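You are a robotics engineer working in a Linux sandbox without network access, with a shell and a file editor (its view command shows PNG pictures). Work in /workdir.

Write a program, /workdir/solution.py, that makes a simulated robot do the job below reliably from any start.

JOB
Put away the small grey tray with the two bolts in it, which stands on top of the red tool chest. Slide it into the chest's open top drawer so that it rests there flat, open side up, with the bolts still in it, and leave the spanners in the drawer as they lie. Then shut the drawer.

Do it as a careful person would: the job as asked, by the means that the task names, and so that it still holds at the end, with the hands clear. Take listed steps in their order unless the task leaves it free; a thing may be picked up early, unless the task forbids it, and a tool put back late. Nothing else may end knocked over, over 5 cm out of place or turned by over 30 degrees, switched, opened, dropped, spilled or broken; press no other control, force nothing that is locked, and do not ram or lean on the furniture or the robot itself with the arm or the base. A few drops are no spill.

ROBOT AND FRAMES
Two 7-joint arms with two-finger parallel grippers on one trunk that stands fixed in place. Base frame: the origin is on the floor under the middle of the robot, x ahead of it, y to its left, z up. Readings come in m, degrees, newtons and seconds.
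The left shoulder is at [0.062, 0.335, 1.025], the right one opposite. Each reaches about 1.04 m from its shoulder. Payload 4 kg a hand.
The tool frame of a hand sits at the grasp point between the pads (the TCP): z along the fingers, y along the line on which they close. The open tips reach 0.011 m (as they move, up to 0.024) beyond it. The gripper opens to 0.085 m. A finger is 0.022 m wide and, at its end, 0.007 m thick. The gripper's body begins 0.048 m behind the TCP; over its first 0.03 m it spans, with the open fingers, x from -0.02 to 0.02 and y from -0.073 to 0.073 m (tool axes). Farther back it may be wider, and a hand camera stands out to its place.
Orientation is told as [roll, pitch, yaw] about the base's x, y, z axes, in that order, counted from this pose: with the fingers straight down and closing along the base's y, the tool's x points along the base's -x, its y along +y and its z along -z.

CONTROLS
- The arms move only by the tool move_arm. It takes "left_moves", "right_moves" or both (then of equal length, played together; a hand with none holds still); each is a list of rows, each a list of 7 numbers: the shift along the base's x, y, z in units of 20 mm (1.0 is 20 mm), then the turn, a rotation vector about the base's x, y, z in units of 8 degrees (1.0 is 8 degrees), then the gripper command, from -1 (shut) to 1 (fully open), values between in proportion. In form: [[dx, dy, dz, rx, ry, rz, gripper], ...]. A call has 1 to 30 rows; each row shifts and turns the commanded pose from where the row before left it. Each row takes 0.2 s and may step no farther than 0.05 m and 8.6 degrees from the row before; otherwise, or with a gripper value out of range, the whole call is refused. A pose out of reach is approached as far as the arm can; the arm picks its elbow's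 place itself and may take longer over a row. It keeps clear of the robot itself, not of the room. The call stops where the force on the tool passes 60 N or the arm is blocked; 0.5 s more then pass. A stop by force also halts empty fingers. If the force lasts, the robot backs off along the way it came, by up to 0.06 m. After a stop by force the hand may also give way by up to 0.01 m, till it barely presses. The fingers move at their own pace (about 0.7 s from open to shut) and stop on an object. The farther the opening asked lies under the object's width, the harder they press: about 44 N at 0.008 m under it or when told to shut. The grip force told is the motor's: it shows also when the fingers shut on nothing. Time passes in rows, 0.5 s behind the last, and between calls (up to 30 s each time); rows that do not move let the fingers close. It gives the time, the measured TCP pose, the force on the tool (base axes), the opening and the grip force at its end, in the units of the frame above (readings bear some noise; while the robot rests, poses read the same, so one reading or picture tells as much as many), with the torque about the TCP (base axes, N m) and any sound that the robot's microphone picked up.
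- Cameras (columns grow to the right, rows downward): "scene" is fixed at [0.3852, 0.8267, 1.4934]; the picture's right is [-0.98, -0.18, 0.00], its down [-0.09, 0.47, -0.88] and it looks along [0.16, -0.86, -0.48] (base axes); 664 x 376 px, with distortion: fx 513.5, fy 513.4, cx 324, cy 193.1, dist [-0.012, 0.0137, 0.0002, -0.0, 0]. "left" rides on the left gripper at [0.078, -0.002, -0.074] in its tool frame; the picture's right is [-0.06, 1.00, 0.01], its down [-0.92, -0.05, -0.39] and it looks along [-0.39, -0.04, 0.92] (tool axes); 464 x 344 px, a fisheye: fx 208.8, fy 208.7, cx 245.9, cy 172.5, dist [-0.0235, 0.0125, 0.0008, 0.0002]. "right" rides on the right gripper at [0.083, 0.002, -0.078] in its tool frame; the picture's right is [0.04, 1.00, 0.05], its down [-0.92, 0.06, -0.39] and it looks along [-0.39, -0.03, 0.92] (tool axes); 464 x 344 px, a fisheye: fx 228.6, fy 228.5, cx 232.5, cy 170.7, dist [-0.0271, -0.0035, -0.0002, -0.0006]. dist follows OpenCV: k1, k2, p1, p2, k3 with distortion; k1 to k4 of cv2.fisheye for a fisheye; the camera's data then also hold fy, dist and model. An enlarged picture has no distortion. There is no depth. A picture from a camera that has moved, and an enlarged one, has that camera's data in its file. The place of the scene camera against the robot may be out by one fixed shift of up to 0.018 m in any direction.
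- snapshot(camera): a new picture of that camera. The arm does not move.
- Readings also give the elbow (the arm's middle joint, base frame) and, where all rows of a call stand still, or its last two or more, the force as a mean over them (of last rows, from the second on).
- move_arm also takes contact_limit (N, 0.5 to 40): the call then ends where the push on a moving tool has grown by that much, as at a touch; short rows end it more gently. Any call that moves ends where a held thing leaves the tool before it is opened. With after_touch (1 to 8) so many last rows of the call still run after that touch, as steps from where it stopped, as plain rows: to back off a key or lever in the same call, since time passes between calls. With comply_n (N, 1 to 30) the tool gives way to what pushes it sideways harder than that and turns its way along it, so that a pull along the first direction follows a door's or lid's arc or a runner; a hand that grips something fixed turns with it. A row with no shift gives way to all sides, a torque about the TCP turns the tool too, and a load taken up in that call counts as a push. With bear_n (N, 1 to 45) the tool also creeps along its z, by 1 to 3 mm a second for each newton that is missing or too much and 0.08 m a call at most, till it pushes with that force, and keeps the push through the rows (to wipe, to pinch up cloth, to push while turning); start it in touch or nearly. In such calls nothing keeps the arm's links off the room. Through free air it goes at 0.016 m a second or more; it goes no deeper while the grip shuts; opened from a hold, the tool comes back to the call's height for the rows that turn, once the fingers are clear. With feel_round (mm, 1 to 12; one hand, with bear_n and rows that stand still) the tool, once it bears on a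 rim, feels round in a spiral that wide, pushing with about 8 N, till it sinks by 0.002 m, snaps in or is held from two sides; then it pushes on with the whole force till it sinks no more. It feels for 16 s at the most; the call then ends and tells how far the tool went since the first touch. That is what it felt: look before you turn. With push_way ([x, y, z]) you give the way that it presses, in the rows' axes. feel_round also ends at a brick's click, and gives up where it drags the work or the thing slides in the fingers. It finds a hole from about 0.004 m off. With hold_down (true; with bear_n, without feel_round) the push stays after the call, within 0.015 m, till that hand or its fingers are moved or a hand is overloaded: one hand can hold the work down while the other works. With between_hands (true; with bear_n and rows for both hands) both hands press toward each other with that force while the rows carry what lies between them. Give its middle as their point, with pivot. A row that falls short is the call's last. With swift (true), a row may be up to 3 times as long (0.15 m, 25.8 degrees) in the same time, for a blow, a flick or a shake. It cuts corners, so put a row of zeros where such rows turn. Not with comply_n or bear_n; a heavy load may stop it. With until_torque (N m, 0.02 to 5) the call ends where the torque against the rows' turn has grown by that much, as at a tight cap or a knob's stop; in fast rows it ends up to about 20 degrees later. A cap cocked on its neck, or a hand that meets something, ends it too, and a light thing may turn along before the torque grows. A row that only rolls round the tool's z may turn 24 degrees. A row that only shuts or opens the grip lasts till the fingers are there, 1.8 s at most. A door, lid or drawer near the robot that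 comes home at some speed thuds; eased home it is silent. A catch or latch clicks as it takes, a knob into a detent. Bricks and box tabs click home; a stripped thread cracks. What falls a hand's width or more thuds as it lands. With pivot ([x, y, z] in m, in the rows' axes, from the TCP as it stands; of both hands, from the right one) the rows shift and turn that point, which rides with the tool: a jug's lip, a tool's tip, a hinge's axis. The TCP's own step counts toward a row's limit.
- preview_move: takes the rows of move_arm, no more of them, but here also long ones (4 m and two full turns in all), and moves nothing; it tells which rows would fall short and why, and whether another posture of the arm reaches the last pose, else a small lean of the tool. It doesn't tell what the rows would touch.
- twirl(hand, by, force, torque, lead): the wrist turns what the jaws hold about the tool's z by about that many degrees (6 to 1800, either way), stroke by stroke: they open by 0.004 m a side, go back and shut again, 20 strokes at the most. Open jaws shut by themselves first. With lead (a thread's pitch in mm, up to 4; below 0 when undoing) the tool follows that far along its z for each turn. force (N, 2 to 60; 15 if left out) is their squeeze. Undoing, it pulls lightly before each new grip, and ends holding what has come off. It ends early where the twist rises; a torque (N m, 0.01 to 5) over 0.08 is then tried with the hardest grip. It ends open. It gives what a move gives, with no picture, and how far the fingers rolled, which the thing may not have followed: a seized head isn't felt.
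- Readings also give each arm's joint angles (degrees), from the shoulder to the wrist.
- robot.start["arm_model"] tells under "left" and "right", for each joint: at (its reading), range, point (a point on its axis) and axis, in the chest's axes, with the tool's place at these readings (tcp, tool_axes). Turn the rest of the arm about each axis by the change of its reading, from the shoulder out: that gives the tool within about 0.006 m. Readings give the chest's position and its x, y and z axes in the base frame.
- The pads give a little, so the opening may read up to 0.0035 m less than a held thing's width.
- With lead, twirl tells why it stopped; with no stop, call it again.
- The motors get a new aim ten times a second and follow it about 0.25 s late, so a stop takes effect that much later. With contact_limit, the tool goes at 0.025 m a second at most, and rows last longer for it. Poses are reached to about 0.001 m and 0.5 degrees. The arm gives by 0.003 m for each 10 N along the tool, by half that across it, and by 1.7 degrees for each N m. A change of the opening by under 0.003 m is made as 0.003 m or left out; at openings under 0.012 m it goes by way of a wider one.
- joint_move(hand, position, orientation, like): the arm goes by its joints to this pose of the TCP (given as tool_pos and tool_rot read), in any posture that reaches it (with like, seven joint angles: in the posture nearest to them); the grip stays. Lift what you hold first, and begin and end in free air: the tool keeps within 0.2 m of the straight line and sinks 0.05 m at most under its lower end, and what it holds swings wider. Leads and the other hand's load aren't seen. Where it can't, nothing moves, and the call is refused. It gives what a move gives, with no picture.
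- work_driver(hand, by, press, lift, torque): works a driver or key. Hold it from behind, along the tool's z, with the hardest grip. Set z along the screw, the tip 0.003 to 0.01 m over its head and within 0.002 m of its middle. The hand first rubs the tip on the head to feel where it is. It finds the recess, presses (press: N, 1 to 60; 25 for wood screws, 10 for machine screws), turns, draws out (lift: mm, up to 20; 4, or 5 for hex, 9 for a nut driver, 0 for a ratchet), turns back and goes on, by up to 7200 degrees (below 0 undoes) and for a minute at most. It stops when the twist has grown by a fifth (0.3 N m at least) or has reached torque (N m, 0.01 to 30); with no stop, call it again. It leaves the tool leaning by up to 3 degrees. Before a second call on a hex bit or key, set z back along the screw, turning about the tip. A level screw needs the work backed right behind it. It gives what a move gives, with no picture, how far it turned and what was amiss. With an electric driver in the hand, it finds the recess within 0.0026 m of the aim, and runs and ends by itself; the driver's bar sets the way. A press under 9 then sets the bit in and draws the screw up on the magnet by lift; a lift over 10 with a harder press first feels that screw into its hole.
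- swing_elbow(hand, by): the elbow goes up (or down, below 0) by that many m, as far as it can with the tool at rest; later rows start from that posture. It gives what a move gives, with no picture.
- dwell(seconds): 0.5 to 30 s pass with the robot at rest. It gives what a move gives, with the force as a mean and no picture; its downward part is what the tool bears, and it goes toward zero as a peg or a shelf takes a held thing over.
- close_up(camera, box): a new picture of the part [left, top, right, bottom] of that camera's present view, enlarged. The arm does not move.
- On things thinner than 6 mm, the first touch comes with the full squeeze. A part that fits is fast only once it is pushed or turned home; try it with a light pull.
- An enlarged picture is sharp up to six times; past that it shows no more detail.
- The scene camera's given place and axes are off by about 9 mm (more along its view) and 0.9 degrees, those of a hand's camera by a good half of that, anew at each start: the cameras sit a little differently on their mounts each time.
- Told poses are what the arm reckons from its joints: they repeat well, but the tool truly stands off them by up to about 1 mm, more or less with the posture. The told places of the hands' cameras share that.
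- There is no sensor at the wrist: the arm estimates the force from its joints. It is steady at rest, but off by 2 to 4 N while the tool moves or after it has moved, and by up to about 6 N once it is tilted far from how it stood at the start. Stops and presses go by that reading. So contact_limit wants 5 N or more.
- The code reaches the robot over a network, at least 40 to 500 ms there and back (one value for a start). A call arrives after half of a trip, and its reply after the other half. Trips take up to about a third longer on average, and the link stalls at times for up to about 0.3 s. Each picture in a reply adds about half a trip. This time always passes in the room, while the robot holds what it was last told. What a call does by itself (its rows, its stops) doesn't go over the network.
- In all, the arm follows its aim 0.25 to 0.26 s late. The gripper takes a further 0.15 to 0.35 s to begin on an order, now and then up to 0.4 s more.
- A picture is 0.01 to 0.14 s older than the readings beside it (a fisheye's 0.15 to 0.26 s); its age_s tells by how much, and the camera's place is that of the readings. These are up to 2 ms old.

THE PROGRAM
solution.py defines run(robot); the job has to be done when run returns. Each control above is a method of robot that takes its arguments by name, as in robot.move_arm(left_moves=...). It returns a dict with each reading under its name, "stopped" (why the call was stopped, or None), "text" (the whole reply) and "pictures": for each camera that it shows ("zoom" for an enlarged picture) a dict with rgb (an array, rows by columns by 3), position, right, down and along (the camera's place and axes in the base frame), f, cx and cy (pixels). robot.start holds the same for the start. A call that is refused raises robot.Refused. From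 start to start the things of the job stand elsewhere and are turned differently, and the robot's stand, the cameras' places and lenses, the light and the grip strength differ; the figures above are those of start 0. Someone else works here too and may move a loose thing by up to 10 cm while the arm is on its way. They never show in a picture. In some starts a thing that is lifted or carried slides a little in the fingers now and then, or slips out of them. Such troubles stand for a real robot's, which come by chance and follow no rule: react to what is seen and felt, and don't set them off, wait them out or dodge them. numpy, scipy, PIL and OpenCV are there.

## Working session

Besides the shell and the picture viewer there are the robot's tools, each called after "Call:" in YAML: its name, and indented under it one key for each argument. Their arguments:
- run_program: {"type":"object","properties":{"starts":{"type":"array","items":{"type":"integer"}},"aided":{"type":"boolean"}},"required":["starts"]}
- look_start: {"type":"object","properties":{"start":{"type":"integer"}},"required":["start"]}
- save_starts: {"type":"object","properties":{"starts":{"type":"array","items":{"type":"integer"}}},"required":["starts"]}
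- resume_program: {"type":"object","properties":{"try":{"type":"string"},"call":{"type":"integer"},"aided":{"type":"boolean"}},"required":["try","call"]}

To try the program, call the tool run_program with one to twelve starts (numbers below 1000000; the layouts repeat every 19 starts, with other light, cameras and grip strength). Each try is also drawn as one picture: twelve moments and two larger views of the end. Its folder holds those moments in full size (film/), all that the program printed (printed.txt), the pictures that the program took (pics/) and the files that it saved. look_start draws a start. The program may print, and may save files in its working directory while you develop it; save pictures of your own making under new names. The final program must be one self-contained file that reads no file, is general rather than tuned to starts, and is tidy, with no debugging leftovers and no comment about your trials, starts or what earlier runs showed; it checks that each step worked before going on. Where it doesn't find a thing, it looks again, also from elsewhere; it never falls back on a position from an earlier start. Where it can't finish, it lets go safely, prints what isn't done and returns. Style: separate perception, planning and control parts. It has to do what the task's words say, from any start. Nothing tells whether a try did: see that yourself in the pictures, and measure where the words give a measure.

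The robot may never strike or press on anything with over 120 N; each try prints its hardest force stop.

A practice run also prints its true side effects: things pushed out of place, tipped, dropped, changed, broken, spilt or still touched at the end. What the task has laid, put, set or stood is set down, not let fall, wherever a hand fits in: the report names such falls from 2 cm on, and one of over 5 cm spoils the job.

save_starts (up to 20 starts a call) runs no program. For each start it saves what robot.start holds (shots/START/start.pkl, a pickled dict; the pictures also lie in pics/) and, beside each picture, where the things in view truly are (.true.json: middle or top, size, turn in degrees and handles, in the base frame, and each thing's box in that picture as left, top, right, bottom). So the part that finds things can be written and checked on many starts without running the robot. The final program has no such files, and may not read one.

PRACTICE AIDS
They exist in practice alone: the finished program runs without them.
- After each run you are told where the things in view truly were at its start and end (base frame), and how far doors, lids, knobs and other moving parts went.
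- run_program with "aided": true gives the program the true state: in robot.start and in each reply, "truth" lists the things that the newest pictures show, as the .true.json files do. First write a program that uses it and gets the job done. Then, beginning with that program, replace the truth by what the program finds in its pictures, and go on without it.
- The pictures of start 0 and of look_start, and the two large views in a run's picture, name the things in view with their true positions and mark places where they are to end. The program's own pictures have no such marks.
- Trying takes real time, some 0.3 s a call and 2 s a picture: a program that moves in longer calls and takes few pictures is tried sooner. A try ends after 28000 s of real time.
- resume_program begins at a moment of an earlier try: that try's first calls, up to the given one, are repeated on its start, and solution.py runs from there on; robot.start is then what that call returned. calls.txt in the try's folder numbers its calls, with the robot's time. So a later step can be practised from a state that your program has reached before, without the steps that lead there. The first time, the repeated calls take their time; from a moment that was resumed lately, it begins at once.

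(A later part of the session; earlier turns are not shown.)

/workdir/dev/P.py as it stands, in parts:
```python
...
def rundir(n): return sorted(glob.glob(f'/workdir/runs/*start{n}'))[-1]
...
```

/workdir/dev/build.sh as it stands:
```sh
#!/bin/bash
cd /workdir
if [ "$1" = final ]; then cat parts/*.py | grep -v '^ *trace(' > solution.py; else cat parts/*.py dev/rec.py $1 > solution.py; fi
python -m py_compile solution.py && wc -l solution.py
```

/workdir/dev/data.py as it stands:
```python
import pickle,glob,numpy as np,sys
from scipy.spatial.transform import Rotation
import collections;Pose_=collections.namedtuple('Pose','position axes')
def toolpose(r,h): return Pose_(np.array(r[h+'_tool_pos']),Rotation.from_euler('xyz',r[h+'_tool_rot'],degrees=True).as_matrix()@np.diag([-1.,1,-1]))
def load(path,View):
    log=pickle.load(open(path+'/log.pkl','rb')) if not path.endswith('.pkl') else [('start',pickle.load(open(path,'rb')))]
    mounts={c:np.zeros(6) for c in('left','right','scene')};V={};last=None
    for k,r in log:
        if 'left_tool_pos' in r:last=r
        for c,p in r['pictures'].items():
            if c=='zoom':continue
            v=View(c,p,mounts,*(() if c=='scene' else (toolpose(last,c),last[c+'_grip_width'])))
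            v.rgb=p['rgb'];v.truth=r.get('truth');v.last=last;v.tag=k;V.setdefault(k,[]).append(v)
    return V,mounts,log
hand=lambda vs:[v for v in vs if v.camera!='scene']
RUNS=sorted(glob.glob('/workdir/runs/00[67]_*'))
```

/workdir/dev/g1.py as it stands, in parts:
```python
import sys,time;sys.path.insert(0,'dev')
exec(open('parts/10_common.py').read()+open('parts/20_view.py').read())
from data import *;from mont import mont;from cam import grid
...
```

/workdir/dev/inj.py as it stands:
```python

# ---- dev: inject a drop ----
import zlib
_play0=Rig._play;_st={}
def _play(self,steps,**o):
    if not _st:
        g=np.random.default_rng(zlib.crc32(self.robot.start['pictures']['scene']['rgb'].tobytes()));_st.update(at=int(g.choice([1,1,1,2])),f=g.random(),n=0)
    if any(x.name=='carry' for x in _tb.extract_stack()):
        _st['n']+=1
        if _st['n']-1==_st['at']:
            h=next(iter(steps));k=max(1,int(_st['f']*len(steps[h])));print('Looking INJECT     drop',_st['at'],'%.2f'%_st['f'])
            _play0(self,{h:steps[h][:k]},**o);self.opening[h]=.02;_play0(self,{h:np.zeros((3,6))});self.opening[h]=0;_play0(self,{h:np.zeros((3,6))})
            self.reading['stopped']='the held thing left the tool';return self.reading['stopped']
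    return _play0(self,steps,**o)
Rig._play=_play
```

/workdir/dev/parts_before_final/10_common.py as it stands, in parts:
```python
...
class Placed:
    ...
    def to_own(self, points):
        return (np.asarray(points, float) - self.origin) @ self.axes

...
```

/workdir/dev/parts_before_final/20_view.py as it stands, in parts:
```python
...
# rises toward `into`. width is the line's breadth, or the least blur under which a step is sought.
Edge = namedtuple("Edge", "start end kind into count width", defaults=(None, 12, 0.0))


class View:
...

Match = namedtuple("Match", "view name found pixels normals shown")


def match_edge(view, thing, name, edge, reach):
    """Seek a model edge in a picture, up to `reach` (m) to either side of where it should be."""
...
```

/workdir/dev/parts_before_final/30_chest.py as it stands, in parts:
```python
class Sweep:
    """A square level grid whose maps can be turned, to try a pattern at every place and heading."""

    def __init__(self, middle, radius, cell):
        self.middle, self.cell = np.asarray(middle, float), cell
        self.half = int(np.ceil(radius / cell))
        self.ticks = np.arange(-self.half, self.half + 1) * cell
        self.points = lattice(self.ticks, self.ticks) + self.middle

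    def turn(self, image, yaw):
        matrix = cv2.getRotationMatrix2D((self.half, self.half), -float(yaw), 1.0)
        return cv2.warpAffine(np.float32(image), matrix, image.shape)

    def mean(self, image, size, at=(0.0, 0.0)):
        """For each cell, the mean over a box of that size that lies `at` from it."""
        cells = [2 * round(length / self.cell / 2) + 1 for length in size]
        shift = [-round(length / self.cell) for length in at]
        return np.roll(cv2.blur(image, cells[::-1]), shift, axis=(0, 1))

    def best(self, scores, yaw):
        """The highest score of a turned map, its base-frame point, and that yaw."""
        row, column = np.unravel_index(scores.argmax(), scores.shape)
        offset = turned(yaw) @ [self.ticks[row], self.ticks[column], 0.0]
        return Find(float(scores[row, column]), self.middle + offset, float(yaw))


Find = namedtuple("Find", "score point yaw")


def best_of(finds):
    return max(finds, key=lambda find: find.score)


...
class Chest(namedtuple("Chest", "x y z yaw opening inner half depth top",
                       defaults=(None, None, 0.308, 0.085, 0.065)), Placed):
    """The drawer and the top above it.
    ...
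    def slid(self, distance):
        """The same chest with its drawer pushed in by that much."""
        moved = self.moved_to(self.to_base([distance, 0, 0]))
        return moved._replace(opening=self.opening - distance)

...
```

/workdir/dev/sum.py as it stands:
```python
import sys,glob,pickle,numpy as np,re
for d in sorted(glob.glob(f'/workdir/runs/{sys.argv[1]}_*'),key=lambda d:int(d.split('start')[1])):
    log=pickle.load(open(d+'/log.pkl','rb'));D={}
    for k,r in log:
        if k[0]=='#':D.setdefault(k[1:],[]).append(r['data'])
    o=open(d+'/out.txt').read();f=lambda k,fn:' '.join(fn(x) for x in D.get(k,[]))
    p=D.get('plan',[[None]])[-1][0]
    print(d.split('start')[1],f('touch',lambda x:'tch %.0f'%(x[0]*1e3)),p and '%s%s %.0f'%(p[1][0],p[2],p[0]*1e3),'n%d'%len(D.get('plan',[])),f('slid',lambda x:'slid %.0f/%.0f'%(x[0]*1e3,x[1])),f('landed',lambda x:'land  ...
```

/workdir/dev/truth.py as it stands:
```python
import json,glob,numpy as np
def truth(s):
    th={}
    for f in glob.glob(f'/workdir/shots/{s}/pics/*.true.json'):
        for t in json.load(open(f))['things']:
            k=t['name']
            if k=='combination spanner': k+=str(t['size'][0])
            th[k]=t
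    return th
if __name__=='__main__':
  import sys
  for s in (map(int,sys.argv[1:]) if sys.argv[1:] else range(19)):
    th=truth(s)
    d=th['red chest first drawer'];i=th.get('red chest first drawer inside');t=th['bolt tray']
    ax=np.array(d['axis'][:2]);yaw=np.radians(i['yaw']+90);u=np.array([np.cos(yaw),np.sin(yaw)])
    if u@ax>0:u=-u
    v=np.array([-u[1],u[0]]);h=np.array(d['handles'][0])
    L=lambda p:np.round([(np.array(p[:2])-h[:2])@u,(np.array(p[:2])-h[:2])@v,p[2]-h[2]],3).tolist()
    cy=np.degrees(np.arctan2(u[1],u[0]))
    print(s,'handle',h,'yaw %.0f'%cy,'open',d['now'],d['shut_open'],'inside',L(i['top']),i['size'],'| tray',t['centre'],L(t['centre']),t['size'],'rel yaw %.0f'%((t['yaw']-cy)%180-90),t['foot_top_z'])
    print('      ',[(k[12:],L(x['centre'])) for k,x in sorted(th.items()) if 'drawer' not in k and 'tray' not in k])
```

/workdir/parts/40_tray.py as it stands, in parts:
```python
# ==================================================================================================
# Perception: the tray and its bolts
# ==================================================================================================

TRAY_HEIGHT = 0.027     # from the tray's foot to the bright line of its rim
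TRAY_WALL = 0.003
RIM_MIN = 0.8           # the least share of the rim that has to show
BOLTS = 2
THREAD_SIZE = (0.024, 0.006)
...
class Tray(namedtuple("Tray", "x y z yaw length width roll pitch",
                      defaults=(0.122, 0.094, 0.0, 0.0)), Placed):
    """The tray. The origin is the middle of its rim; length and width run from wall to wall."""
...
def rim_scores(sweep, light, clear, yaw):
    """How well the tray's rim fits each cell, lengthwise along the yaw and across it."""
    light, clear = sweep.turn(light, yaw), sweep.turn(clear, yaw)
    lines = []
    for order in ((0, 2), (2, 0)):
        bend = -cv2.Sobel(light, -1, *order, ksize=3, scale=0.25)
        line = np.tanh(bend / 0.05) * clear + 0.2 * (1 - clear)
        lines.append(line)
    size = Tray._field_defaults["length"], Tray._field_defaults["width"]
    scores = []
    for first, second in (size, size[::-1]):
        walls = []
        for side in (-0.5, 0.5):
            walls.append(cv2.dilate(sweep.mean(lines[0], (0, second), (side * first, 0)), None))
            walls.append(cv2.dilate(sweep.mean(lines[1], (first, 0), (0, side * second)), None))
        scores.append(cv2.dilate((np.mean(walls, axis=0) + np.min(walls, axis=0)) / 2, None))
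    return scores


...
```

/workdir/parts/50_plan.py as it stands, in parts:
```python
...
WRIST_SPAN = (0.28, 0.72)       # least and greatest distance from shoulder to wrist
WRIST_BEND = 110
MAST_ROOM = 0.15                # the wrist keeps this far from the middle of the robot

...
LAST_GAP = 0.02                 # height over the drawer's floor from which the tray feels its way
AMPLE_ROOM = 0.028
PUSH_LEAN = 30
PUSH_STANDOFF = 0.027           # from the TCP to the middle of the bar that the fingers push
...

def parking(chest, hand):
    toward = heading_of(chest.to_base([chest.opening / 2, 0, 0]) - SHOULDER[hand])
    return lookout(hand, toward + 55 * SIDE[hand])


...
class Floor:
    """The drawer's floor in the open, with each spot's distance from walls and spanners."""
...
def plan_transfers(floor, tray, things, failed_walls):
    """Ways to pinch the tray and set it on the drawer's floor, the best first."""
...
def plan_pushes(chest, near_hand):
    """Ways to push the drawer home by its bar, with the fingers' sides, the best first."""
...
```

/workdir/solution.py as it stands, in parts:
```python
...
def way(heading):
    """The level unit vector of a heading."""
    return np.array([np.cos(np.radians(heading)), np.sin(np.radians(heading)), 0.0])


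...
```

```bash
cd /workdir && for s in 129 130 131 132 133 134; do echo $s; grep '^# support' runs/012_start$s/out.txt | cut -c10- | awk '{printf "%s | ", $0} END{print ""}'; done; dev/build.sh dev/inj.py
```

```text
129
 (0.1007 1.0000 1.0000 1.0000) 0.0005 |  (0.0992 0.9653 0.9653 0.9653) 0.0002 |  (1.0000 1.0000 1.0000 0.3333) -0.0000 |  (1.0000 1.0000 1.0000 0.3611) 0.0001 |  (0.9630 0.4074 0.9630 0.3662) -0.0019 |  (1.0000 1.0000 0.2963 1.0000) -0.0015 |  (1.0000 1.0000 0.8349 1.0000) 0.0011 | 
130
 (0.0243 1.0000 1.0000 1.0000) 0.0017 |  (0.0312 0.0000 0.0000 0.0000) 0.0001 |  (0.0417 1.0000 1.0000 1.0000) 0.0016 |  (0.1769 0.2717 0.3032 0.3955) -0.0061 |  (1.0000 1.0000 1.0000 0.8182) 0.0003 |  (1.0000 1.0000 1.0000 0.5238) 0.0000 |  (1.0000 1.0000 1.0000 0.4286) -0.0012 |  (1.0000 1.0000 0.7778 0.4286) -0.0000 |  (1.0000 1.0000 0.6870 0.5342) -0.0017 | 
131
 (0.1146 0.9479 0.9479 0.9479) -0.0002 |  (0.1444 0.1083 0.4438 0.3585) 0.0001 |  (0.1319 0.9653 0.9653 0.9653) -0.0008 |  (0.1315 0.3889 0.3438 0.4097) -0.0010 |  (1.0000 1.0000 1.0000 0.4213) 0.0002 |  (1.0000 1.0000 1.0000 0.3229) 0.0001 |  (0.9487 0.9487 0.9487 0.5278) 0.0001 |  (1.0000 1.0000 1.0000 0.4630) 0.0012 |  (1.0000 1.0000 1.0000 0.4008) -0.0008 | 
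132
 (0.0556 0.9826 0.9826 0.9826) 0.0001 |  (0.0444 1.0000 1.0000 0.0000) 0.0002 |  (1.0000 1.0000 1.0000 0.3522) 0.0000 |  (1.0000 1.0000 1.0000 0.4286) 0.0001 |  (1.0000 1.0000 1.0000 0.4286) 0.0000 |  (1.0000 1.0000 1.0000 0.5238) 0.0002 |  (1.0000 1.0000 1.0000 0.5556) 0.0000 | 
133
 (0.1146 0.9826 0.9826 0.9826) 0.0009 |  (0.0542 0.4720 0.4886 0.4144) 0.0001 |  (0.1632 1.0000 1.0000 1.0000) -0.0000 |  (0.1771 0.3507 0.4132 0.3262) 0.0069 |  (1.0000 1.0000 1.0000 0.3333) 0.0001 |  (1.0000 1.0000 1.0000 1.0000) 0.0002 |  (1.0000 1.0000 1.0000 0.3214) -0.0026 |  (1.0000 1.0000 0.3003 0.5127) -0.0002 |  (1.0000 1.0000 0.5972 1.0000) 0.0000 | 
134
 (0.1389 1.0000 1.0000 1.0000) 0.0013 |  (0.1190 1.0000 0.2292 0.4296) 0.0003 |  (1.0000 1.0000 1.0000 1.0000) 0.0001 |  (1.0000 1.0000 0.2963 1.0000) 0.0002 |  (1.0000 1.0000 1.0000 1.0000) 0.0007 |  (1.0000 1.0000 1.0000 1.0000) 0.0000 |  (1.0000 1.0000 1.0000 0.2417) 0.0005 | 
1413 solution.py
```

Call:
run_program:
  starts: [127,135,136,137,138,139]
  aided: true

```text
start 127: the program ran to its end; ended at 165 s after 63 calls; force stops 0; side effects: none; picture: runs/013_start127/film.png
truly, at the start (base frame, m): bolt tray middle [0.797, -0.076, 0.982], turned 9.0 degrees; red chest first drawer inside top [0.666, 0.02, 0.817], turned -70.0 degrees; red chest first drawer middle [0.625, 0.006, 0.841], slid to 0.2341 (shut 0.0, open 0.328)
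truly, at the end (base frame, m): bolt tray middle [0.885, -0.118, 0.831], turned 5.0 degrees; red chest first drawer middle [0.845, 0.084, 0.841], slid to -0.0 (shut 0.0, open 0.328); combination spanner middle [0.748, 0.049, 0.819], turned -71.0 degrees; combination spanner middle [0.779, 0.061, 0.819], turned -70.0 degrees; ratchet middle [0.699, 0.031, 0.733], turned -70.0 degrees; ratchet middle [0.745, 0.227, 0.984], turned -47.0 degrees; combination spanner middle [0.815, 0.073, 0.82], turned -71.0 degrees; extension bar middle [0.747, 0.051, 0.726], turned -72.0 degrees; red chest second drawer middle [0.787, 0.064, 0.741], slid to 0.0613 (shut 0.0, open 0.328); hex bolt middle [0.881, -0.099, 0.829], turned 105.0 degrees; combination spanner middle [0.861, 0.09, 0.82], turned -70.0 degrees; hex bolt middle [0.89, -0.142, 0.829], turned 121.0 degrees; combination spanner middle [0.904, 0.105, 0.82], turned -71.0 degrees
truly, parts that move: red chest first drawer slides from 0 (shut) to 328 (open) mm: 234.1 at the start, -0 to 234.1 on the way, -0 at the end; red chest second drawer slides from 0 (shut) to 328 (open) mm: 61.3 at the start, 61.3 to 61.3 on the way, 61.3 at the end

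start 135: the program ran to its end; ended at 177 s after 70 calls; force stops 0; side effects: bolt tray was dropped, not set down; bolt tray was let fall 12 cm into its place; picture: runs/013_start135/film.png
truly, at the start (base frame, m): bolt tray middle [0.753, -0.081, 0.965], turned -55.0 degrees; red chest first drawer inside top [0.622, 0.023, 0.799], turned -73.0 degrees; red chest first drawer middle [0.581, 0.01, 0.824], slid to 0.25 (shut 0.0, open 0.328); hex bolt middle [0.737, -0.092, 0.962], turned 46.0 degrees; combination spanner middle [0.479, -0.022, 0.802], turned -73.0 degrees; combination spanner middle [0.511, -0.002, 0.802], turned -72.0 degrees; hex bolt middle [0.768, -0.071, 0.962], turned 46.0 degrees; combination spanner middle [0.548, 0.004, 0.802], turned -73.0 degrees; combination spanner middle [0.597, 0.014, 0.803], turned -72.0 degrees
truly, at the end (base frame, m): bolt tray middle [0.87, -0.119, 0.814], turned -70.0 degrees; red chest first drawer middle [0.819, 0.085, 0.824], slid to -0.0 (shut 0.0, open 0.328); combination spanner middle [0.718, 0.053, 0.802], turned -73.0 degrees; combination spanner middle [0.75, 0.073, 0.802], turned -72.0 degrees; ratchet middle [0.681, 0.04, 0.715], turned -72.0 degrees; combination spanner middle [0.787, 0.079, 0.802], turned -73.0 degrees; extension bar middle [0.729, 0.058, 0.708], turned -74.0 degrees; red chest second drawer middle [0.77, 0.069, 0.724], slid to 0.0512 (shut 0.0, open 0.328); combination spanner middle [0.835, 0.089, 0.803], turned -72.0 degrees; hex bolt middle [0.852, -0.128, 0.811], turned 32.0 degrees; ratchet middle [0.775, 0.295, 0.966], turned -70.0 degrees; hex bolt middle [0.888, -0.115, 0.811], turned 32.0 degrees; combination spanner middle [0.879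, 0.103, 0.803], turned -74.0 degrees
truly, parts that move: red chest first drawer slides from 0 (shut) to 328 (open) mm: 250 at the start, -0 to 250 on the way, -0 at the end; red chest second drawer slides from 0 (shut) to 328 (open) mm: 51.2 at the start, 51.2 to 51.2 on the way, 51.2 at the end

start 136: the program ran to its end; ended at 188 s after 82 calls; force stops 0; side effects: caliper bolt was pushed out of place; caliper bolt was pushed out of place; picture: runs/013_start136/film.png
truly, at the start (base frame, m): bolt tray middle [0.826, -0.07, 0.969], turned -74.0 degrees; red chest first drawer inside top [0.601, 0.027, 0.804], turned -70.0 degrees; red chest first drawer middle [0.56, 0.013, 0.829], slid to 0.3238 (shut 0.0, open 0.328); combination spanner middle [0.462, -0.022, 0.807], turned -71.0 degrees; combination spanner middle [0.493, -0.011, 0.807], turned -70.0 degrees; combination spanner middle [0.529, 0.001, 0.807], turned -71.0 degrees
truly, at the end (base frame, m): bolt tray middle [0.903, -0.085, 0.818], turned -79.0 degrees; red chest first drawer middle [0.865, 0.121, 0.829], slid to -0.0 (shut 0.0, open 0.328); combination spanner middle [0.767, 0.086, 0.807], turned -71.0 degrees; ratchet middle [0.747, 0.253, 0.972], turned -54.0 degrees; ratchet middle [0.716, 0.067, 0.721], turned -70.0 degrees; combination spanner middle [0.799, 0.097, 0.807], turned -70.0 degrees; combination spanner middle [0.834, 0.11, 0.807], turned -71.0 degrees; extension bar middle [0.764, 0.087, 0.714], turned -72.0 degrees; red chest second drawer middle [0.804, 0.1, 0.729], slid to 0.0647 (shut 0.0, open 0.328); combination spanner middle [0.881, 0.126, 0.808], turned -70.0 degrees; hex bolt middle [0.891, -0.118, 0.816], turned 11.0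 degrees; hex bolt middle [0.921, -0.101, 0.816], turned 23.0 degrees; combination spanner middle [0.924, 0.141, 0.808], turned -71.0 degrees
truly, parts that move: red chest first drawer slides from 0 (shut) to 328 (open) mm: 323.8 at the start, -0 to 323.8 on the way, -0 at the end; red chest second drawer slides from 0 (shut) to 328 (open) mm: 64.7 at the start, 64.7 to 64.7 on the way, 64.7 at the end

start 137: the program ran to its end; ended at 152 s after 63 calls; force stops 0; side effects: none; picture: runs/013_start137/film.png
truly, at the start (base frame, m): bolt tray middle [0.845, 0.015, 0.974], turned -6.0 degrees; red chest first drawer inside top [0.699, 0.098, 0.809], turned -67.0 degrees; red chest first drawer middle [0.659, 0.081, 0.834], slid to 0.25 (shut 0.0, open 0.328); combination spanner middle [0.559, 0.031, 0.811], turned -73.0 degrees; combination spanner middle [0.594, 0.053, 0.811], turned -67.0 degrees; combination spanner middle [0.629, 0.068, 0.812], turned -68.0 degrees
truly, at the end (base frame, m): bolt tray middle [0.961, -0.006, 0.823], turned -5.0 degrees; red chest first drawer middle [0.889, 0.179, 0.834], slid to -0.0 (shut 0.0, open 0.328); combination spanner middle [0.79, 0.129, 0.811], turned -73.0 degrees; combination spanner middle [0.824, 0.151, 0.811], turned -67.0 degrees; combination spanner middle [0.859, 0.165, 0.812], turned -68.0 degrees; ratchet middle [0.791, 0.332, 0.976], turned -59.0 degrees; combination spanner middle [0.905, 0.185, 0.812], turned -67.0 degrees; hex bolt middle [0.963, 0.005, 0.821], turned 100.0 degrees; hex bolt middle [0.96, -0.021, 0.821], turned -108.0 degrees; red chest second drawer middle [0.889, 0.179, 0.734], slid to 0.0 (shut 0.0, open 0.328); combination spanner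 middle [0.951, 0.197, 0.812], turned -69.0 degrees
truly, parts that move: red chest first drawer slides from 0 (shut) to 328 (open) mm: 250 at the start, -0 to 250 on the way, -0 at the end; red chest second drawer slides from 0 (shut) to 328 (open) mm: 0 at the start, 0 to 0 on the way, 0 at the end

start 138: the program ran to its end; ended at 151 s after 63 calls; force stops 0; side effects: bolt tray was dropped, not set down; bolt tray was let fall 15 cm into its place; picture: runs/013_start138/film.png
truly, at the start (base frame, m): bolt tray middle [0.808, 0.005, 0.976], turned -75.0 degrees; red chest first drawer inside top [0.626, 0.09, 0.81], turned -68.0 degrees; red chest first drawer middle [0.585, 0.074, 0.835], slid to 0.2797 (shut 0.0, open 0.328); combination spanner middle [0.489, 0.035, 0.813], turned -69.0 degrees; combination spanner middle [0.52, 0.048, 0.813], turned -68.0 degrees; combination spanner middle [0.555, 0.062, 0.813], turned -69.0 degrees; hex bolt middle [0.79, 0.0, 0.973], turned 27.0 degrees
truly, at the end (base frame, m): bolt tray middle [0.942, -0.016, 0.825], turned -158.0 degrees; red chest first drawer middle [0.845, 0.179, 0.835], slid to -0.0 (shut 0.0, open 0.328); combination spanner middle [0.748, 0.14, 0.813], turned -69.0 degrees; combination spanner middle [0.779, 0.152, 0.813], turned -68.0 degrees; combination spanner middle [0.814, 0.166, 0.813], turned -69.0 degrees; ratchet middle [0.789, 0.295, 0.978], turned -101.0 degrees; combination spanner middle [0.86, 0.184, 0.814], turned -68.0 degrees; screwdriver middle [0.717, 0.123, 0.622], turned -66.0 degrees; red chest second drawer middle [0.845, 0.179, 0.735], slid to 0.0 (shut 0.0, open 0.328); rag tub middle [0.934, 0.174, 1.046], turned -62.0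 degrees; combination spanner middle [0.903, 0.201, 0.814], turned -69.0 degrees; hex bolt middle [0.936, 0.003, 0.822], turned -53.0 degrees
truly, parts that move: red chest first drawer slides from 0 (shut) to 328 (open) mm: 279.7 at the start, -0 to 279.7 on the way, -0 at the end; red chest second drawer slides from 0 (shut) to 328 (open) mm: 0 at the start, 0 to 0 on the way, 0 at the end

start 139: the program ran to its end; ended at 167 s after 65 calls; force stops 0; side effects: none; picture: runs/013_start139/film.png
truly, at the start (base frame, m): bolt tray middle [0.84, 0.002, 0.972], turned 160.0 degrees; red chest first drawer inside top [0.667, 0.072, 0.806], turned -66.0 degrees; red chest first drawer middle [0.627, 0.054, 0.831], slid to 0.2808 (shut 0.0, open 0.328); combination spanner middle [0.532, 0.012, 0.809], turned -67.0 degrees; combination spanner middle [0.563, 0.025, 0.809], turned -66.0 degrees; combination spanner middle [0.597, 0.04, 0.809], turned -67.0 degrees; combination spanner middle [0.642, 0.06, 0.81], turned -66.0 degrees
truly, at the end (base frame, m): bolt tray middle [0.952, -0.027, 0.821], turned -169.0 degrees; red chest first drawer middle [0.884, 0.168, 0.831], slid to -0.0 (shut 0.0, open 0.328); combination spanner middle [0.789, 0.126, 0.809], turned -67.0 degrees; combination spanner middle [0.819, 0.139, 0.809], turned -66.0 degrees; ratchet middle [0.72, 0.314, 0.974], turned -50.0 degrees; ratchet middle [0.768, 0.116, 0.723], turned -66.0 degrees; combination spanner middle [0.854, 0.154, 0.809], turned -67.0 degrees; red chest second drawer middle [0.853, 0.155, 0.731], slid to 0.0332 (shut 0.0, open 0.328); combination spanner middle [0.899, 0.175, 0.81], turned -66.0 degrees; hex bolt middle [0.947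, -0.005, 0.818], turned -70.0 degrees; hex bolt middle [0.955, -0.043, 0.818], turned -65.0 degrees; combination spanner middle [0.941, 0.193, 0.81], turned -67.0 degrees
truly, parts that move: red chest first drawer slides from 0 (shut) to 328 (open) mm: 280.8 at the start, -0 to 280.8 on the way, -0 at the end; red chest second drawer slides from 0 (shut) to 328 (open) mm: 33.2 at the start, 33.2 to 33.2 on the way, 33.2 at the end
```

```bash
cd /workdir && python dev/sum.py 013
```

```text
127 tch -1 r(1, -1, 15) 49 n4 slid 1/0 slid 1/0 land -0.1 b0.53 b0.53 push -1.2c  ['    drop 1 0.39', 'since a move was stopped: the held thing left the tool.']
135 tch -1 r(2, -1, 15) 33 n5 slid 4/1 slid 1/0 land -1.7 b0.52 b0.52 push -1.5c  ['    drop 1 0.47', 'since a move was stopped: the held thing left the tool.']
136 tch -3 r(1, -1, 15) 40 n6 slid 1/0 slid 1/0 land -1.7 b0.52 b0.52 push -0.9c  ['    drop 1 0.27', 'since a move was stopped: the held thing left the tool.', 'since a move was stopped: stopped in row 8 (right hand): the']
137 tch -1 r(1, -1, 20) 38 n4 slid 1/1 slid 1/1 land -5.1 b0.52 b0.51 push -1.3c  ['    drop 1 0.09', 'since a move was stopped: the held thing left the tool.']
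138 tch -3 r(3, -1, 15) 49 n4 slid 1/1 slid 1/0 land -0.9 b0.50 b0.45 push 0.2c  ['    drop 1 0.92', 'since a move was stopped: the held thing left the tool.']
139 tch -2 r(1, -1, 15) 49 n4 slid 1/1 slid 1/0 slid 0/0 land 0.1 b0.50 b0.43 push -0.2c  ['    drop 2 0.73', 'since a move was stopped: the held thing left the tool.']
```

```bash
cd /workdir && grep -v '^# \(support\|preview\|maps\|thread\)' runs/013_start136/out.txt | sed -n '22,95p' | cut -c1-260
```

```text
# sight (0.8255 -0.0743 0.9855 -74.2 0.1176 0.0973 -0.0000 -0.0000) (0.8255 -0.0724 0.9855 -74.2 0.1179 0.0973 -0.0000 -0.0000) (0.0028 -0.0018 -0.0037 -0.0021 0.0076 -0.0121)
  60.3 feel/_call ('r', [0.6743, -0.0618, 0.9918], [25, 31, -1, 86, 13, 29, -20], [-0.6, 0.0, -2.8], 0.0028) 
Looking INJECT     drop 1 0.27
  61.6 head_for/_call ('r', [0.6725, -0.0706, 0.9917], [36, 32, 11, 85, 17, 33, -38], [0.3, -0.6, -2.0], 0.0028) 
  63.2 head_for/_call ('r', [0.6725, -0.0706, 0.9924], [37, 32, 11, 85, 17, 34, -38], [0.6, -1.5, -3.3], 0.0201)  heard: thud
  64.7 head_for/_call ('r', [0.6725, -0.0707, 0.9924], [37, 32, 11, 85, 17, 34, -38], [0.7, -1.6, -3.2], 0.0) 
Looking again, since a move was stopped: the held thing left the tool.
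  66.2 grip/_call ('r', [0.6725, -0.0706, 0.9924], [37, 32, 11, 85, 17, 34, -38], [0.6, -1.5, -3.0], 0.0201) 
  69.0 feel/_call ('r', [0.673, -0.0707, 1.0422], [36, 29, 10, 79, 16, 41, -35], [-0.1, -1.0, -3.1], 0.0201) 
  70.2 head_for/_call ('r', [0.6728, -0.0712, 1.0685], [35, 28, 9, 76, 15, 45, -33], [-0.9, -1.6, -2.1], 0.0201) 
  73.7 head_for/_call ('l', [0.5427, 0.159, 1.1037], [7, 0, -16, 116, 21, 16, -25], [4.7, 0.6, -0.5], 0.0) ('r', [0.6333, -0.1199, 1.1049], [16, 14, -5, 95, 3, 28, -2], [-0.2, 0.8, -3.7], 0.0201) 
# tray (0.6873 -0.1219 0.8371 -83.5 0.1179 0.0973 -0.2462 4.2)
  79.6 head_for/_call ('l', [0.411, 0.4853, 1.225], [-6, -15, 12, 96, 6, 64, -6], [2.9, -1.3, -2.0], 0.0) ('r', [0.6332, -0.1201, 1.1048], [15, 14, -6, 95, 2, 28, -1], [-1.1, 0.2, -3.3], 0.0201) 
# plan (0.0346 right (2 -1 15) (0.6123 -0.1886 0.8339 -83.5 0.1179 0.0973 0.0000 0.0000))
  81.7 head_for/_call ('r', [0.6779, -0.0641, 1.0681], [23, 42, -1, 44, 1, 80, -17], [-1.3, -1.1, -3.3], 0.0201) 
  88.2 feel/_call ('r', [0.6771, -0.0647, 0.9212], [23, 44, -1, 66, 1, 54, -18], [-0.5, -0.9, -2.1], 0.0201) 
  89.8 feel/_call ('r', [0.6773, -0.0649, 0.897], [23, 46, 0, 68, 1, 51, -18], [-0.4, 0.1, -2.2], 0.0201) 
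# sight (0.6866 -0.1226 0.8380 -83.2 0.1179 0.0973 0.7366 3.9) (0.6873 -0.1219 0.8371 -83.5 0.1179 0.0973 -0.2462 4.2) (0.0028 -0.0018 -0.0037 -0.0021 0.0076 -0.0121)
# plan (0.0378 right (2 -1 15) (0.6010 -0.1926 0.8339 -83.2 0.1179 0.0973 0.0000 0.0000))
  91.6 head_for/_call ('r', [0.6765, -0.0647, 0.8982], [23, 45, -1, 69, 1, 50, -18], [0.2, 0.9, -3.2], 0.0201) 
  94.8 feel/_call ('r', [0.6768, -0.0645, 0.8473], [23, 48, 0, 72, 2, 43, -18], [0.6, -0.8, -0.8], 0.0201) 
  96.3 grip/_call ('r', [0.6767, -0.0646, 0.8469], [23, 48, 0, 73, 2, 43, -18], [0.0, -1.1, -0.9], 0.0028) 
# sight (0.6867 -0.1242 0.8384 -83.3 0.1179 0.0973 -0.0702 3.7) (0.6866 -0.1226 0.8380 -83.2 0.1179 0.0973 0.7366 3.9) (0.0028 -0.0018 -0.0037 -0.0021 0.0076 -0.0121)
  98.1 feel/_call ('r', [0.6765, -0.0644, 0.8682], [23, 47, 0, 71, 2, 46, -18], [0.3, -0.3, -3.3], 0.0028) 
 100.1 head_for/_call ('r', [0.5952, -0.1295, 0.8633], [24, 36, 2, 94, 5, 34, -19], [2.1, 0.5, -1.2], 0.0) stopped in row 8 (right hand): the held thing left the tool; the commanded pose is now the measured one
Looking again, since a move was stopped: stopped in row 8 (right hand): the held thing left the tool; the commanded pose is now the measured one.
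 101.8 grip/_call ('r', [0.5953, -0.1296, 0.8634], [24, 36, 2, 94, 5, 34, -19], [1.8, 0.4, -1.5], 0.0201) 
 104.6 feel/_call ('r', [0.5949, -0.1299, 0.9134], [24, 32, 2, 91, 4, 41, -18], [0.8, 0.5, -1.3], 0.0201) 
 107.0 head_for/_call ('r', [0.5948, -0.1297, 1.0682], [23, 25, 1, 73, 4, 67, -16], [0.7, -0.9, -3.1], 0.0201) 
 110.5 head_for/_call ('l', [0.5421, 0.1589, 1.103], [6, 0, -16, 116, 20, 16, -25], [3.5, -1.7, -0.5], 0.0) ('r', [0.6339, -0.1205, 1.1054], [16, 14, -4, 95, 1, 28, 0], [0.3, -0.5, -4.6], 0.0201) 
# tray (0.6435 -0.1558 0.8344 -78.3 0.1179 0.0973 0.3333 3.3)
 116.4 head_for/_call ('l', [0.4114, 0.4853, 1.2252], [-7, -15, 12, 96, 6, 64, -4], [2.4, -0.9, -0.6], 0.0) ('r', [0.6332, -0.1203, 1.1052], [17, 14, -4, 95, 1, 28, 0], [1.2, -1.7, -4.1], 0.0201) 
# plan (0.0395 right (1 -1 15) (0.5840 -0.1987 0.8339 -78.3 0.1179 0.0973 0.0000 0.0000))
 121.2 head_for/_call ('r', [0.6493, -0.1603, 1.0451], [28, 47, 23, 37, -5, 98, -92], [-0.8, -0.1, -0.7], 0.0201) 
 127.8 feel/_call ('r', [0.686, -0.1454, 0.9044], [29, 57, 22, 44, -6, 82, -94], [1.1, 1.2, 1.3], 0.0201) 
 128.9 feel/_call ('r', [0.6892, -0.144, 0.8904], [29, 58, 22, 44, -6, 81, -94], [1.8, 2.1, -0.6], 0.0201) 
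# sight (0.6402 -0.1531 0.8358 -78.7 0.1179 0.0973 0.3539 3.6) (0.6435 -0.1558 0.8344 -78.3 0.1179 0.0973 0.3333 3.3) (0.0028 -0.0018 -0.0037 -0.0021 0.0076 -0.0121)
# plan (0.0398 right (1 -1 15) (0.5953 -0.1947 0.8339 -78.7 0.1179 0.0973 0.0000 0.0000))
 130.8 head_for/_call ('r', [0.6875, -0.1407, 0.8929], [29, 58, 22, 44, -6, 81, -94], [1.6, 0.7, -1.5], 0.0201) 
 133.9 feel/_call ('r', [0.6873, -0.1409, 0.842], [29, 60, 21, 49, -7, 74, -95], [1.5, 2.3, 1.4], 0.0201) 
 135.8 grip/_call ('r', [0.6873, -0.1408, 0.842], [29, 60, 21, 49, -7, 74, -95], [1.8, 2.2, 1.6], 0.0028) 
# sight (0.6384 -0.1536 0.8366 -78.7 0.1179 0.0973 0.1550 4.0) (0.6402 -0.1531 0.8358 -78.7 0.1179 0.0973 0.3539 3.6) (0.0028 -0.0018 -0.0037 -0.0021 0.0076 -0.0121)
 137.6 feel/_call ('r', [0.6874, -0.1405, 0.8638], [29, 59, 21, 47, -7, 77, -95], [-1.6, 0.4, -4.1], 0.0028) 
 139.4 head_for/_call ('r', [0.6444, -0.1818, 0.8645], [32, 52, 23, 64, -4, 68, -94], [-0.3, 0.7, -2.2], 0.0028) 
# sight (0.5950 -0.1953 0.8587 -78.4 0.1179 0.0973 0.1087 -0.3743) (0.5953 -0.1947 0.8589 -78.7 0.1179 0.0973 0.0000 0.0000) (0.0028 -0.0018 -0.0037 -0.0021 0.0076 -0.0121)
# slid 0.0007 0.3898
 140.6 head_for/_call ('r', [0.6445, -0.1806, 0.8594], [32, 52, 23, 64, -4, 68, -94], [-0.2, 0.7, -2.2], 0.0028) 
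# sight (0.5953 -0.1942 0.8536 -78.4 0.1179 0.0973 0.0548 -0.4725) (0.5953 -0.1947 0.8539 -78.7 0.1179 0.0973 0.0000 0.0000) (0.0028 -0.0018 -0.0037 -0.0021 0.0076 -0.0121)
# slid 0.0005 0.4757
 144.1 feel/_call ('r', [0.6452, -0.1816, 0.838], [32, 54, 23, 65, -4, 65, -94], [-0.3, 0.1, -0.5], 0.0028) stopped in row 14 (right hand): the force on the tool changed by as much as was asked; the commanded pose now lies on the row's line, as far along as th
# landed True (0.0006 -0.0003 -0.0017) (-0.3000 0.1000 -0.5000)
 145.7 grip/_call ('r', [0.6443, -0.1815, 0.8381], [32, 53, 23, 66, -4, 65, -95], [-0.2, -0.3, 0.4], 0.0201) 
 148.4 feel/_call ('r', [0.6454, -0.1814, 0.887], [32, 50, 23, 62, -4, 71, -94], [1.3, -0.9, -0.9], 0.0201) 
# sight (0.5957 -0.1948 0.8320 -79.1 0.1179 0.0973 0.4777 -0.3243) (0.5953 -0.1947 0.8339 -78.7 0.1179 0.0973 0.0000 0.0000) (0.0028 -0.0018 -0.0037 -0.0021 0.0076 -0.0121)
 151.2 head_for/_call ('r', [0.6416, -0.1829, 1.0672], [29, 45, 24, 38, -3, 100, -91], [-0.1, 1.7, -0.8], 0.0201) 
 155.6 head_for/_call ('l', [0.4112, 0.4846, 1.2253], [-7, -15, 11, 96, 6, 64, -5], [2.0, -1.1, -0.9], 0.0) ('r', [0.5103, -0.221, 0.9871], [15, 10, 2, 113, -2, 33, 3], [0.7, 1.2, -3.0], 0.0201) 
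 158.3 head_for/_call ('l', [0.4112, 0.4847, 1.2253], [-7, -15, 11, 96, 6, 64, -5], [3.8, -0.9, 0.6], 0.0) ('r', [0.6337, -0.1194, 1.1044], [20, 14, 0, 94, 0, 28, 0], [-0.3, -0.8, -2.1], 0.0201) 
 161.5 head_for/_call ('r', [0.3444, -0.0653, 1.0184], [42, 2, -9, 114, 14, 47, -39], [2.1, -1.1, -1.7], 0.0) 
 164.5 head_for/_call ('r', [0.3443, -0.0643, 0.8776], [49, 16, -2, 129, 33, 20, -61], [1.9, -0.6, -2.7], 0.0) 
 177.0 feel/_call ('r', [0.6229, 0.0348, 0.8732], [32, 42, -7, 86, 29, 28, -39], [-6.9, -2.6, -5.3], 0.0) 
 178.8 feel/_call ('r', [0.6511, 0.045, 0.873], [32, 45, -8, 80, 28, 30, -37], [-6.2, -6.0, -5.8], 0.0) 
 183.8 feel/_call ('r', [0.6739, 0.0546, 0.8797], [31, 47, -9, 74, 27, 32, -35], [0.9, -2.2, -3.0], 0.0) stopped in row 22 (right hand): the force on the tool changed by as much as was asked; the commanded pose now lies on the row's line, as far along as the t
# pushed True -0.0009 True
 185.9 feel/_call ('r', [0.646, 0.0451, 0.8803], [33, 44, -6, 83, 29, 27, -39], [2.9, -0.8, -4.0], 0.0) 
 187.8 head_for/_call ('r', [0.5415, 0.0071, 0.9797], [34, 24, -8, 97, 26, 33, -40], [2.6, 0.7, -3.8], 0.0) 
The tray rests in the drawer with both bolts, and the drawer is shut.
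```

View /workdir/runs/013_start136/film.png

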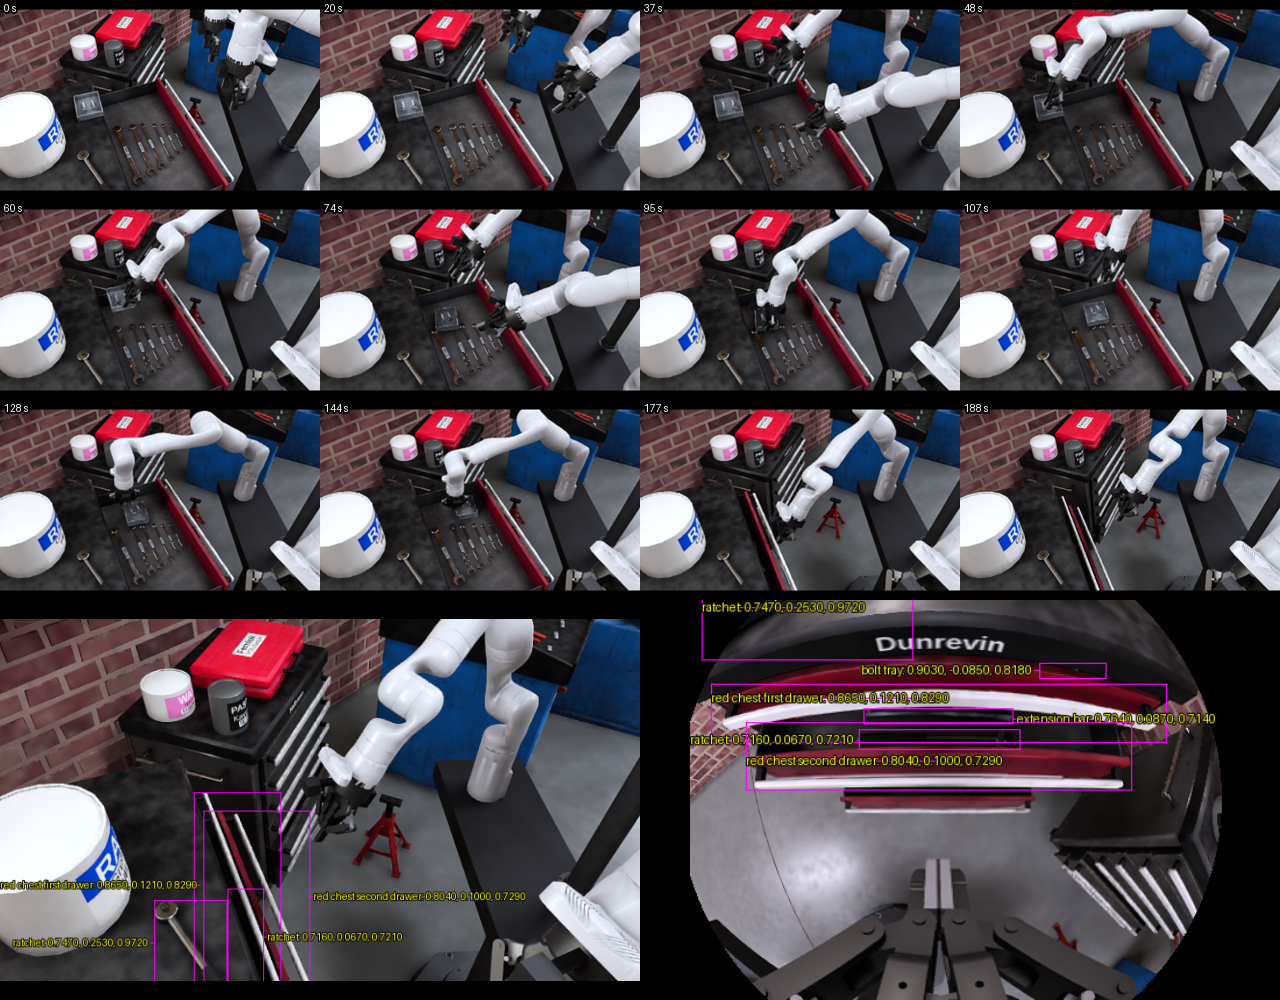

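```bash
cd /workdir; cat dev/P.py | head -50; cat dev/t9.py; python - <<'EOF'
import glob,json,re
vals={}
for f in glob.glob('/workdir/shots/*/pics/*.true.json'):
    s=int(f.split('/')[3]);j=json.load(open(f))
    t=json.dumps(j)
    items=j if isinstance(j,list) else next(v for v in j.values() if isinstance(v,list))
    for it in items:
        if 'first drawer' in json.dumps(it) and 'slid' in json.dumps(it):
            vals[s]=it
k=sorted(vals)
print(vals[k[0]])
import numpy as np
o={s:[v for kk,v in vals[s].items() if 'slid' in kk][0] for s in k}
print(sorted((v if not isinstance(v,(list,dict)) else str(v),s) for s,v in o.items()))
EOF
```

```text
import sys,time,glob;sys.path.insert(0,'/workdir/dev')
exec(''.join(open(f).read() for f in sorted(glob.glob('/workdir/parts/*.py'))))
def trace(*a):pass
from data import *;from mont import mont
np.set_printoptions(suppress=True,linewidth=200)
def overlay(view,things,z=2):
    im=cv2.resize((255*(view.rgb[...,::-1]/255.)**.7*(.6+.4*view.clear[...,None])).astype(np.uint8),None,fx=z,fy=z,interpolation=cv2.INTER_CUBIC)
    for thing in things:
      if thing is None:continue
      E=thing.edges()
      for n in [n for n in thing.edges_seen_from(view.place) if n in E]:
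        for p in view.project(thing.to_base(edge_points(E[n]))): cv2.circle(im,tuple(np.round((p+.5)*z-.5).astype(int).tolist()),1,(0,255,0),-1)
    return im
def rundir(n): return sorted(glob.glob(f'/workdir/runs/*start{n}'))[-1]
def sights(n):
    """(tag, view, tray traced, previous good tray, tool pose then) of every sight() of a run"""
    V,M,log=load(rundir(n),View);c=Chest(*[r['data'][0] for k,r in log if k=='#chest'][-1])
    refit_chest(c,hand(V['start']+V['find_drawer']+V['measure_opening']),True)
    out=[];cnt={};prev=None
    for k,r in log:
        if k in('approach','pinch','carry','stow_tray','set_down'): tag=k;v=V[k][cnt.get(k,0)];cnt[k]=cnt.get(k,0)+1
        if k=='#tray' and r['data'][0]: prev=Tray(*r['data'][0])
        if k=='#sight':
            t=r['data'][0] and Tray(*r['data'][0]);tool=Pose(*toolpose(v.last,v.camera));e=prev
            if tag=='carry':
                T=ptool.turn_to(tool);e=prev.moved_to(tool.position+T.apply(prev.origin-ptool.position))._replace(yaw=prev.yaw+T.as_rotvec(degrees=True)[2])
            if tag=='stow_tray' and t:e=t
            out.append((tag,v,t,e,tool));ptool=tool
            if t:prev=t
    return out,c,V,log
from P import *
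from truth import truth
rng=np.random.default_rng(0)
for n in list(range(111,129)):
    log=pickle.load(open(rundir(n)+'/log.pkl','rb'));D={}
    for k,r in log:
        if k[0]=='#':D.setdefault(k[1:],[]).append(r['data'])
    c=Chest(*D['chest'][-1][0]);t0=Tray(*D['tray'][0][0]);things,taken=D['maps'][0];fl=Floor(c,c.to_own(taken)[:,:2])
    p=plan_transfers(fl,t0,things,[])[0]
    res=[]
    while len(res)<12:
        d=way(rng.uniform(0,360))*rng.uniform(.04,.1);t=t0.moved_to(t0.origin+d)._replace(yaw=t0.yaw+rng.uniform(-40,40))
        if c.to_own(t.origin)[0]<c.opening+.03 or np.all(abs(t.to_own(things)[:,:2])<t.outline[1,:2]-.005,axis=1).sum()>10:continue
        q=plan_transfers(fl,t,things,[]);res.append('%.0f/%.0f'%(q[0].score*1e3,1e3*room_among(things,q[0].route.grasp)) if q else 'NONE(%.2f)'%t.x)
    print(n,p.hand[0],'hand %.0f things %.0f reach %.0f|'%(hand_room(c,p.route.release)*1e3,room_among(things,p.route.grasp)*1e3,1e3*min(reach_margin(p.hand,x) for x in p.route)),*res)
{'name': 'red chest first drawer', 'centre': [0.586, 0.054, 0.834], 'handles': [[0.426, -0.021, 0.88]], 'moves': 'slides', 'axis': [-0.91, -0.43, 0.0], 'now': 0.29, 'shut_open': [0.0, 0.328], 'box': [99, 113, 348, 288]}Traceback (most recent call last):
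  File "<stdin>", line 13, in <module>
IndexError: list index out of range
```

```bash
cd /workdir && python - <<'EOF'
import glob,json,collections
vals={}
for f in glob.glob('/workdir/shots/*/pics/*.true.json'):
    s=int(f.split('/')[3]);j=json.load(open(f))
    items=j if isinstance(j,list) else next(v for v in j.values() if isinstance(v,list))
    for it in items:
        if it['name']=='red chest first drawer': vals[s]=it['now']
d=collections.defaultdict(list)
for s in sorted(vals): d[s%19].append(round(vals[s],3))
print(dict(d)); print(min(vals.values()),max(vals.values()))
EOF
cat > dev/t11.py <<'EOF'
from P import *
for n in list(range(111,123))+[129,130,131,132,133,134,135,136,137,138,139]:
    log=pickle.load(open(rundir(n)+'/log.pkl','rb'));D={}
    for k,r in log:
        if k[0]=='#':D.setdefault(k[1:],[]).append(r['data'])
    c=Chest(*D['chest'][-1][0]);t0=Tray(*D['tray'][0][0]);things,taken=D['maps'][0]
    res=[]
    for op in (.328,.21,.18,.15):
        c2=c.slid(c.opening-op);tk=taken+c2.origin-c.origin;tk=tk[c2.to_own(tk)[:,0]<op]
        q=plan_transfers(Floor(c2,tk),t0,things,[]);p=plan_pushes(c2,'left')
        res.append(('%.0f'%(q[0].score*1e3) if q else 'NONE')+'/%d'%len(p))
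    print(n,'%.3f'%c.opening,*res)
EOF
cd dev && python t11.py
```

```text
{0: [0.29, 0.29, 0.29], 1: [0.228, 0.228, 0.228, 0.228, 0.228], 2: [0.25, 0.25, 0.25], 3: [0.324, 0.324, 0.324], 4: [0.25, 0.25, 0.25], 5: [0.28, 0.28, 0.28], 6: [0.281, 0.281, 0.281], 7: [0.258, 0.258, 0.258], 8: [0.321, 0.321, 0.321], 9: [0.318, 0.318, 0.318], 10: [0.233, 0.233, 0.233], 11: [0.268, 0.268, 0.268], 12: [0.318, 0.318, 0.318], 13: [0.234, 0.234, 0.234], 14: [0.228, 0.228, 0.228], 15: [0.25, 0.25, 0.25], 16: [0.292, 0.292, 0.292], 17: [0.275, 0.275, 0.275], 18: [0.271, 0.271, 0.271]}
0.2278 0.3238
111 0.293 30/178 24/200 7/200 NONE/200
112 0.275 33/143 24/185 8/185 NONE/185
113 0.271 32/149 25/200 11/200 NONE/200
114 0.292 31/175 23/200 NONE/200 NONE/200
115 0.228 35/77 28/72 17/74 NONE/76
116 0.250 33/113 27/195 16/200 NONE/200
117 0.325 31/166 25/195 NONE/195 NONE/195
118 0.250 29/189 24/195 10/195 NONE/195
119 0.280 32/176 25/204 -2/205 NONE/205
120 0.281 32/182 25/190 10/190 NONE/190
121 0.258 31/160 20/180 NONE/180 NONE/180
122 0.321 35/158 24/185 13/185 NONE/185
129 0.251 31/129 26/195 14/195 NONE/195
130 0.293 29/180 23/200 7/200 NONE/200
131 0.275 30/143 24/185 8/185 NONE/185
132 0.271 31/149 24/200 11/200 NONE/200
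133 0.290 31/173 22/200 -2/200 NONE/200
134 0.229 37/76 28/72 16/74 NONE/76
135 0.251 33/113 28/195 19/200 NONE/200
136 0.324 31/166 21/195 NONE/195 NONE/195
137 0.251 29/189 24/195 10/195 NONE/195
138 0.281 31/176 21/204 -0/205 NONE/205
139 0.281 29/182 24/190 10/190 NONE/190
```

```bash
cd /workdir && dev/build.sh final && grep -n 'trace\|pickle\|open(\|truth\|INJECT' solution.py; python - <<'EOF'
import ast,re,collections
s=open('/workdir/solution.py').read();t=ast.parse(s)
words=collections.Counter(re.findall(r'[A-Za-z_]\w*',s))
names=set()
for n in ast.walk(t):
    if isinstance(n,(ast.FunctionDef,ast.ClassDef)):names.add(n.name)
    if isinstance(n,ast.Name) and isinstance(n.ctx,ast.Store):names.add(n.id)
    if isinstance(n,ast.alias):names.add(n.asname or n.name)
print('used once:',[n for n in names if words[n]<2])
for f in ast.walk(t):
    if isinstance(f,ast.FunctionDef):
        st={n.id for n in ast.walk(f) if isinstance(n,ast.Name) and isinstance(n.ctx,ast.Store)}|{a.arg for a in f.args.args}
        ld={n.id for n in ast.walk(f) if isinstance(n,ast.Name) and isinstance(n.ctx,ast.Load)}
        if st-ld-{'_','self'}:print(f.name,st-ld)
EOF
python - <<'EOF'
def sub(path, old, new):
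    s=open(path).read()
    assert s.count(old)==1, (path, old)
    open(path,'w').write(s.replace(old,new))
import os;os.chdir('/workdir')
sub('parts/40_tray.py','''        line = np.tanh(bend / 0.05) * clear + 0.2 * (1 - clear)
        lines.append(line)
''','''        lines.append(np.tanh(bend / 0.05) * clear + 0.2 * (1 - clear))
''')
sub('parts/30_chest.py','''

Find = namedtuple("Find", "score point yaw")


def best_of''','''

def best_of''')
sub('parts/30_chest.py','class Sweep:','''# ==================================================================================================
# Perception: searching level planes
# ==================================================================================================

Find = namedtuple("Find", "score point yaw")


class Sweep:''')
sub('parts/20_view.py','''Match = namedtuple("Match", "view name found pixels normals shown")


''','')
sub('parts/20_view.py','''defaults=(None, 12, 0.0))
''','''defaults=(None, 12, 0.0))
Match = namedtuple("Match", "view name found pixels normals shown")
''')
sub('parts/50_plan.py','AMPLE_ROOM = 0.028\n','AMPLE_ROOM = 0.028              # a gap wider than this is no better\n')
sub('parts/50_plan.py','WRIST_BEND = 110\n','WRIST_BEND = 110                # greatest angle between forearm and tool\n')
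sub('parts/50_plan.py','''def parking(chest, hand):
''','''def parking(chest, hand):
    """A pose that keeps the idle hand out of the other's way."""
''')
EOF
dev/build.sh final; awk 'length>100{print FILENAME": "FNR": "length}' solution.py
```

```text
1349 solution.py
used once: []
edges_seen_from {'self', 'place'}
1351 solution.py
```

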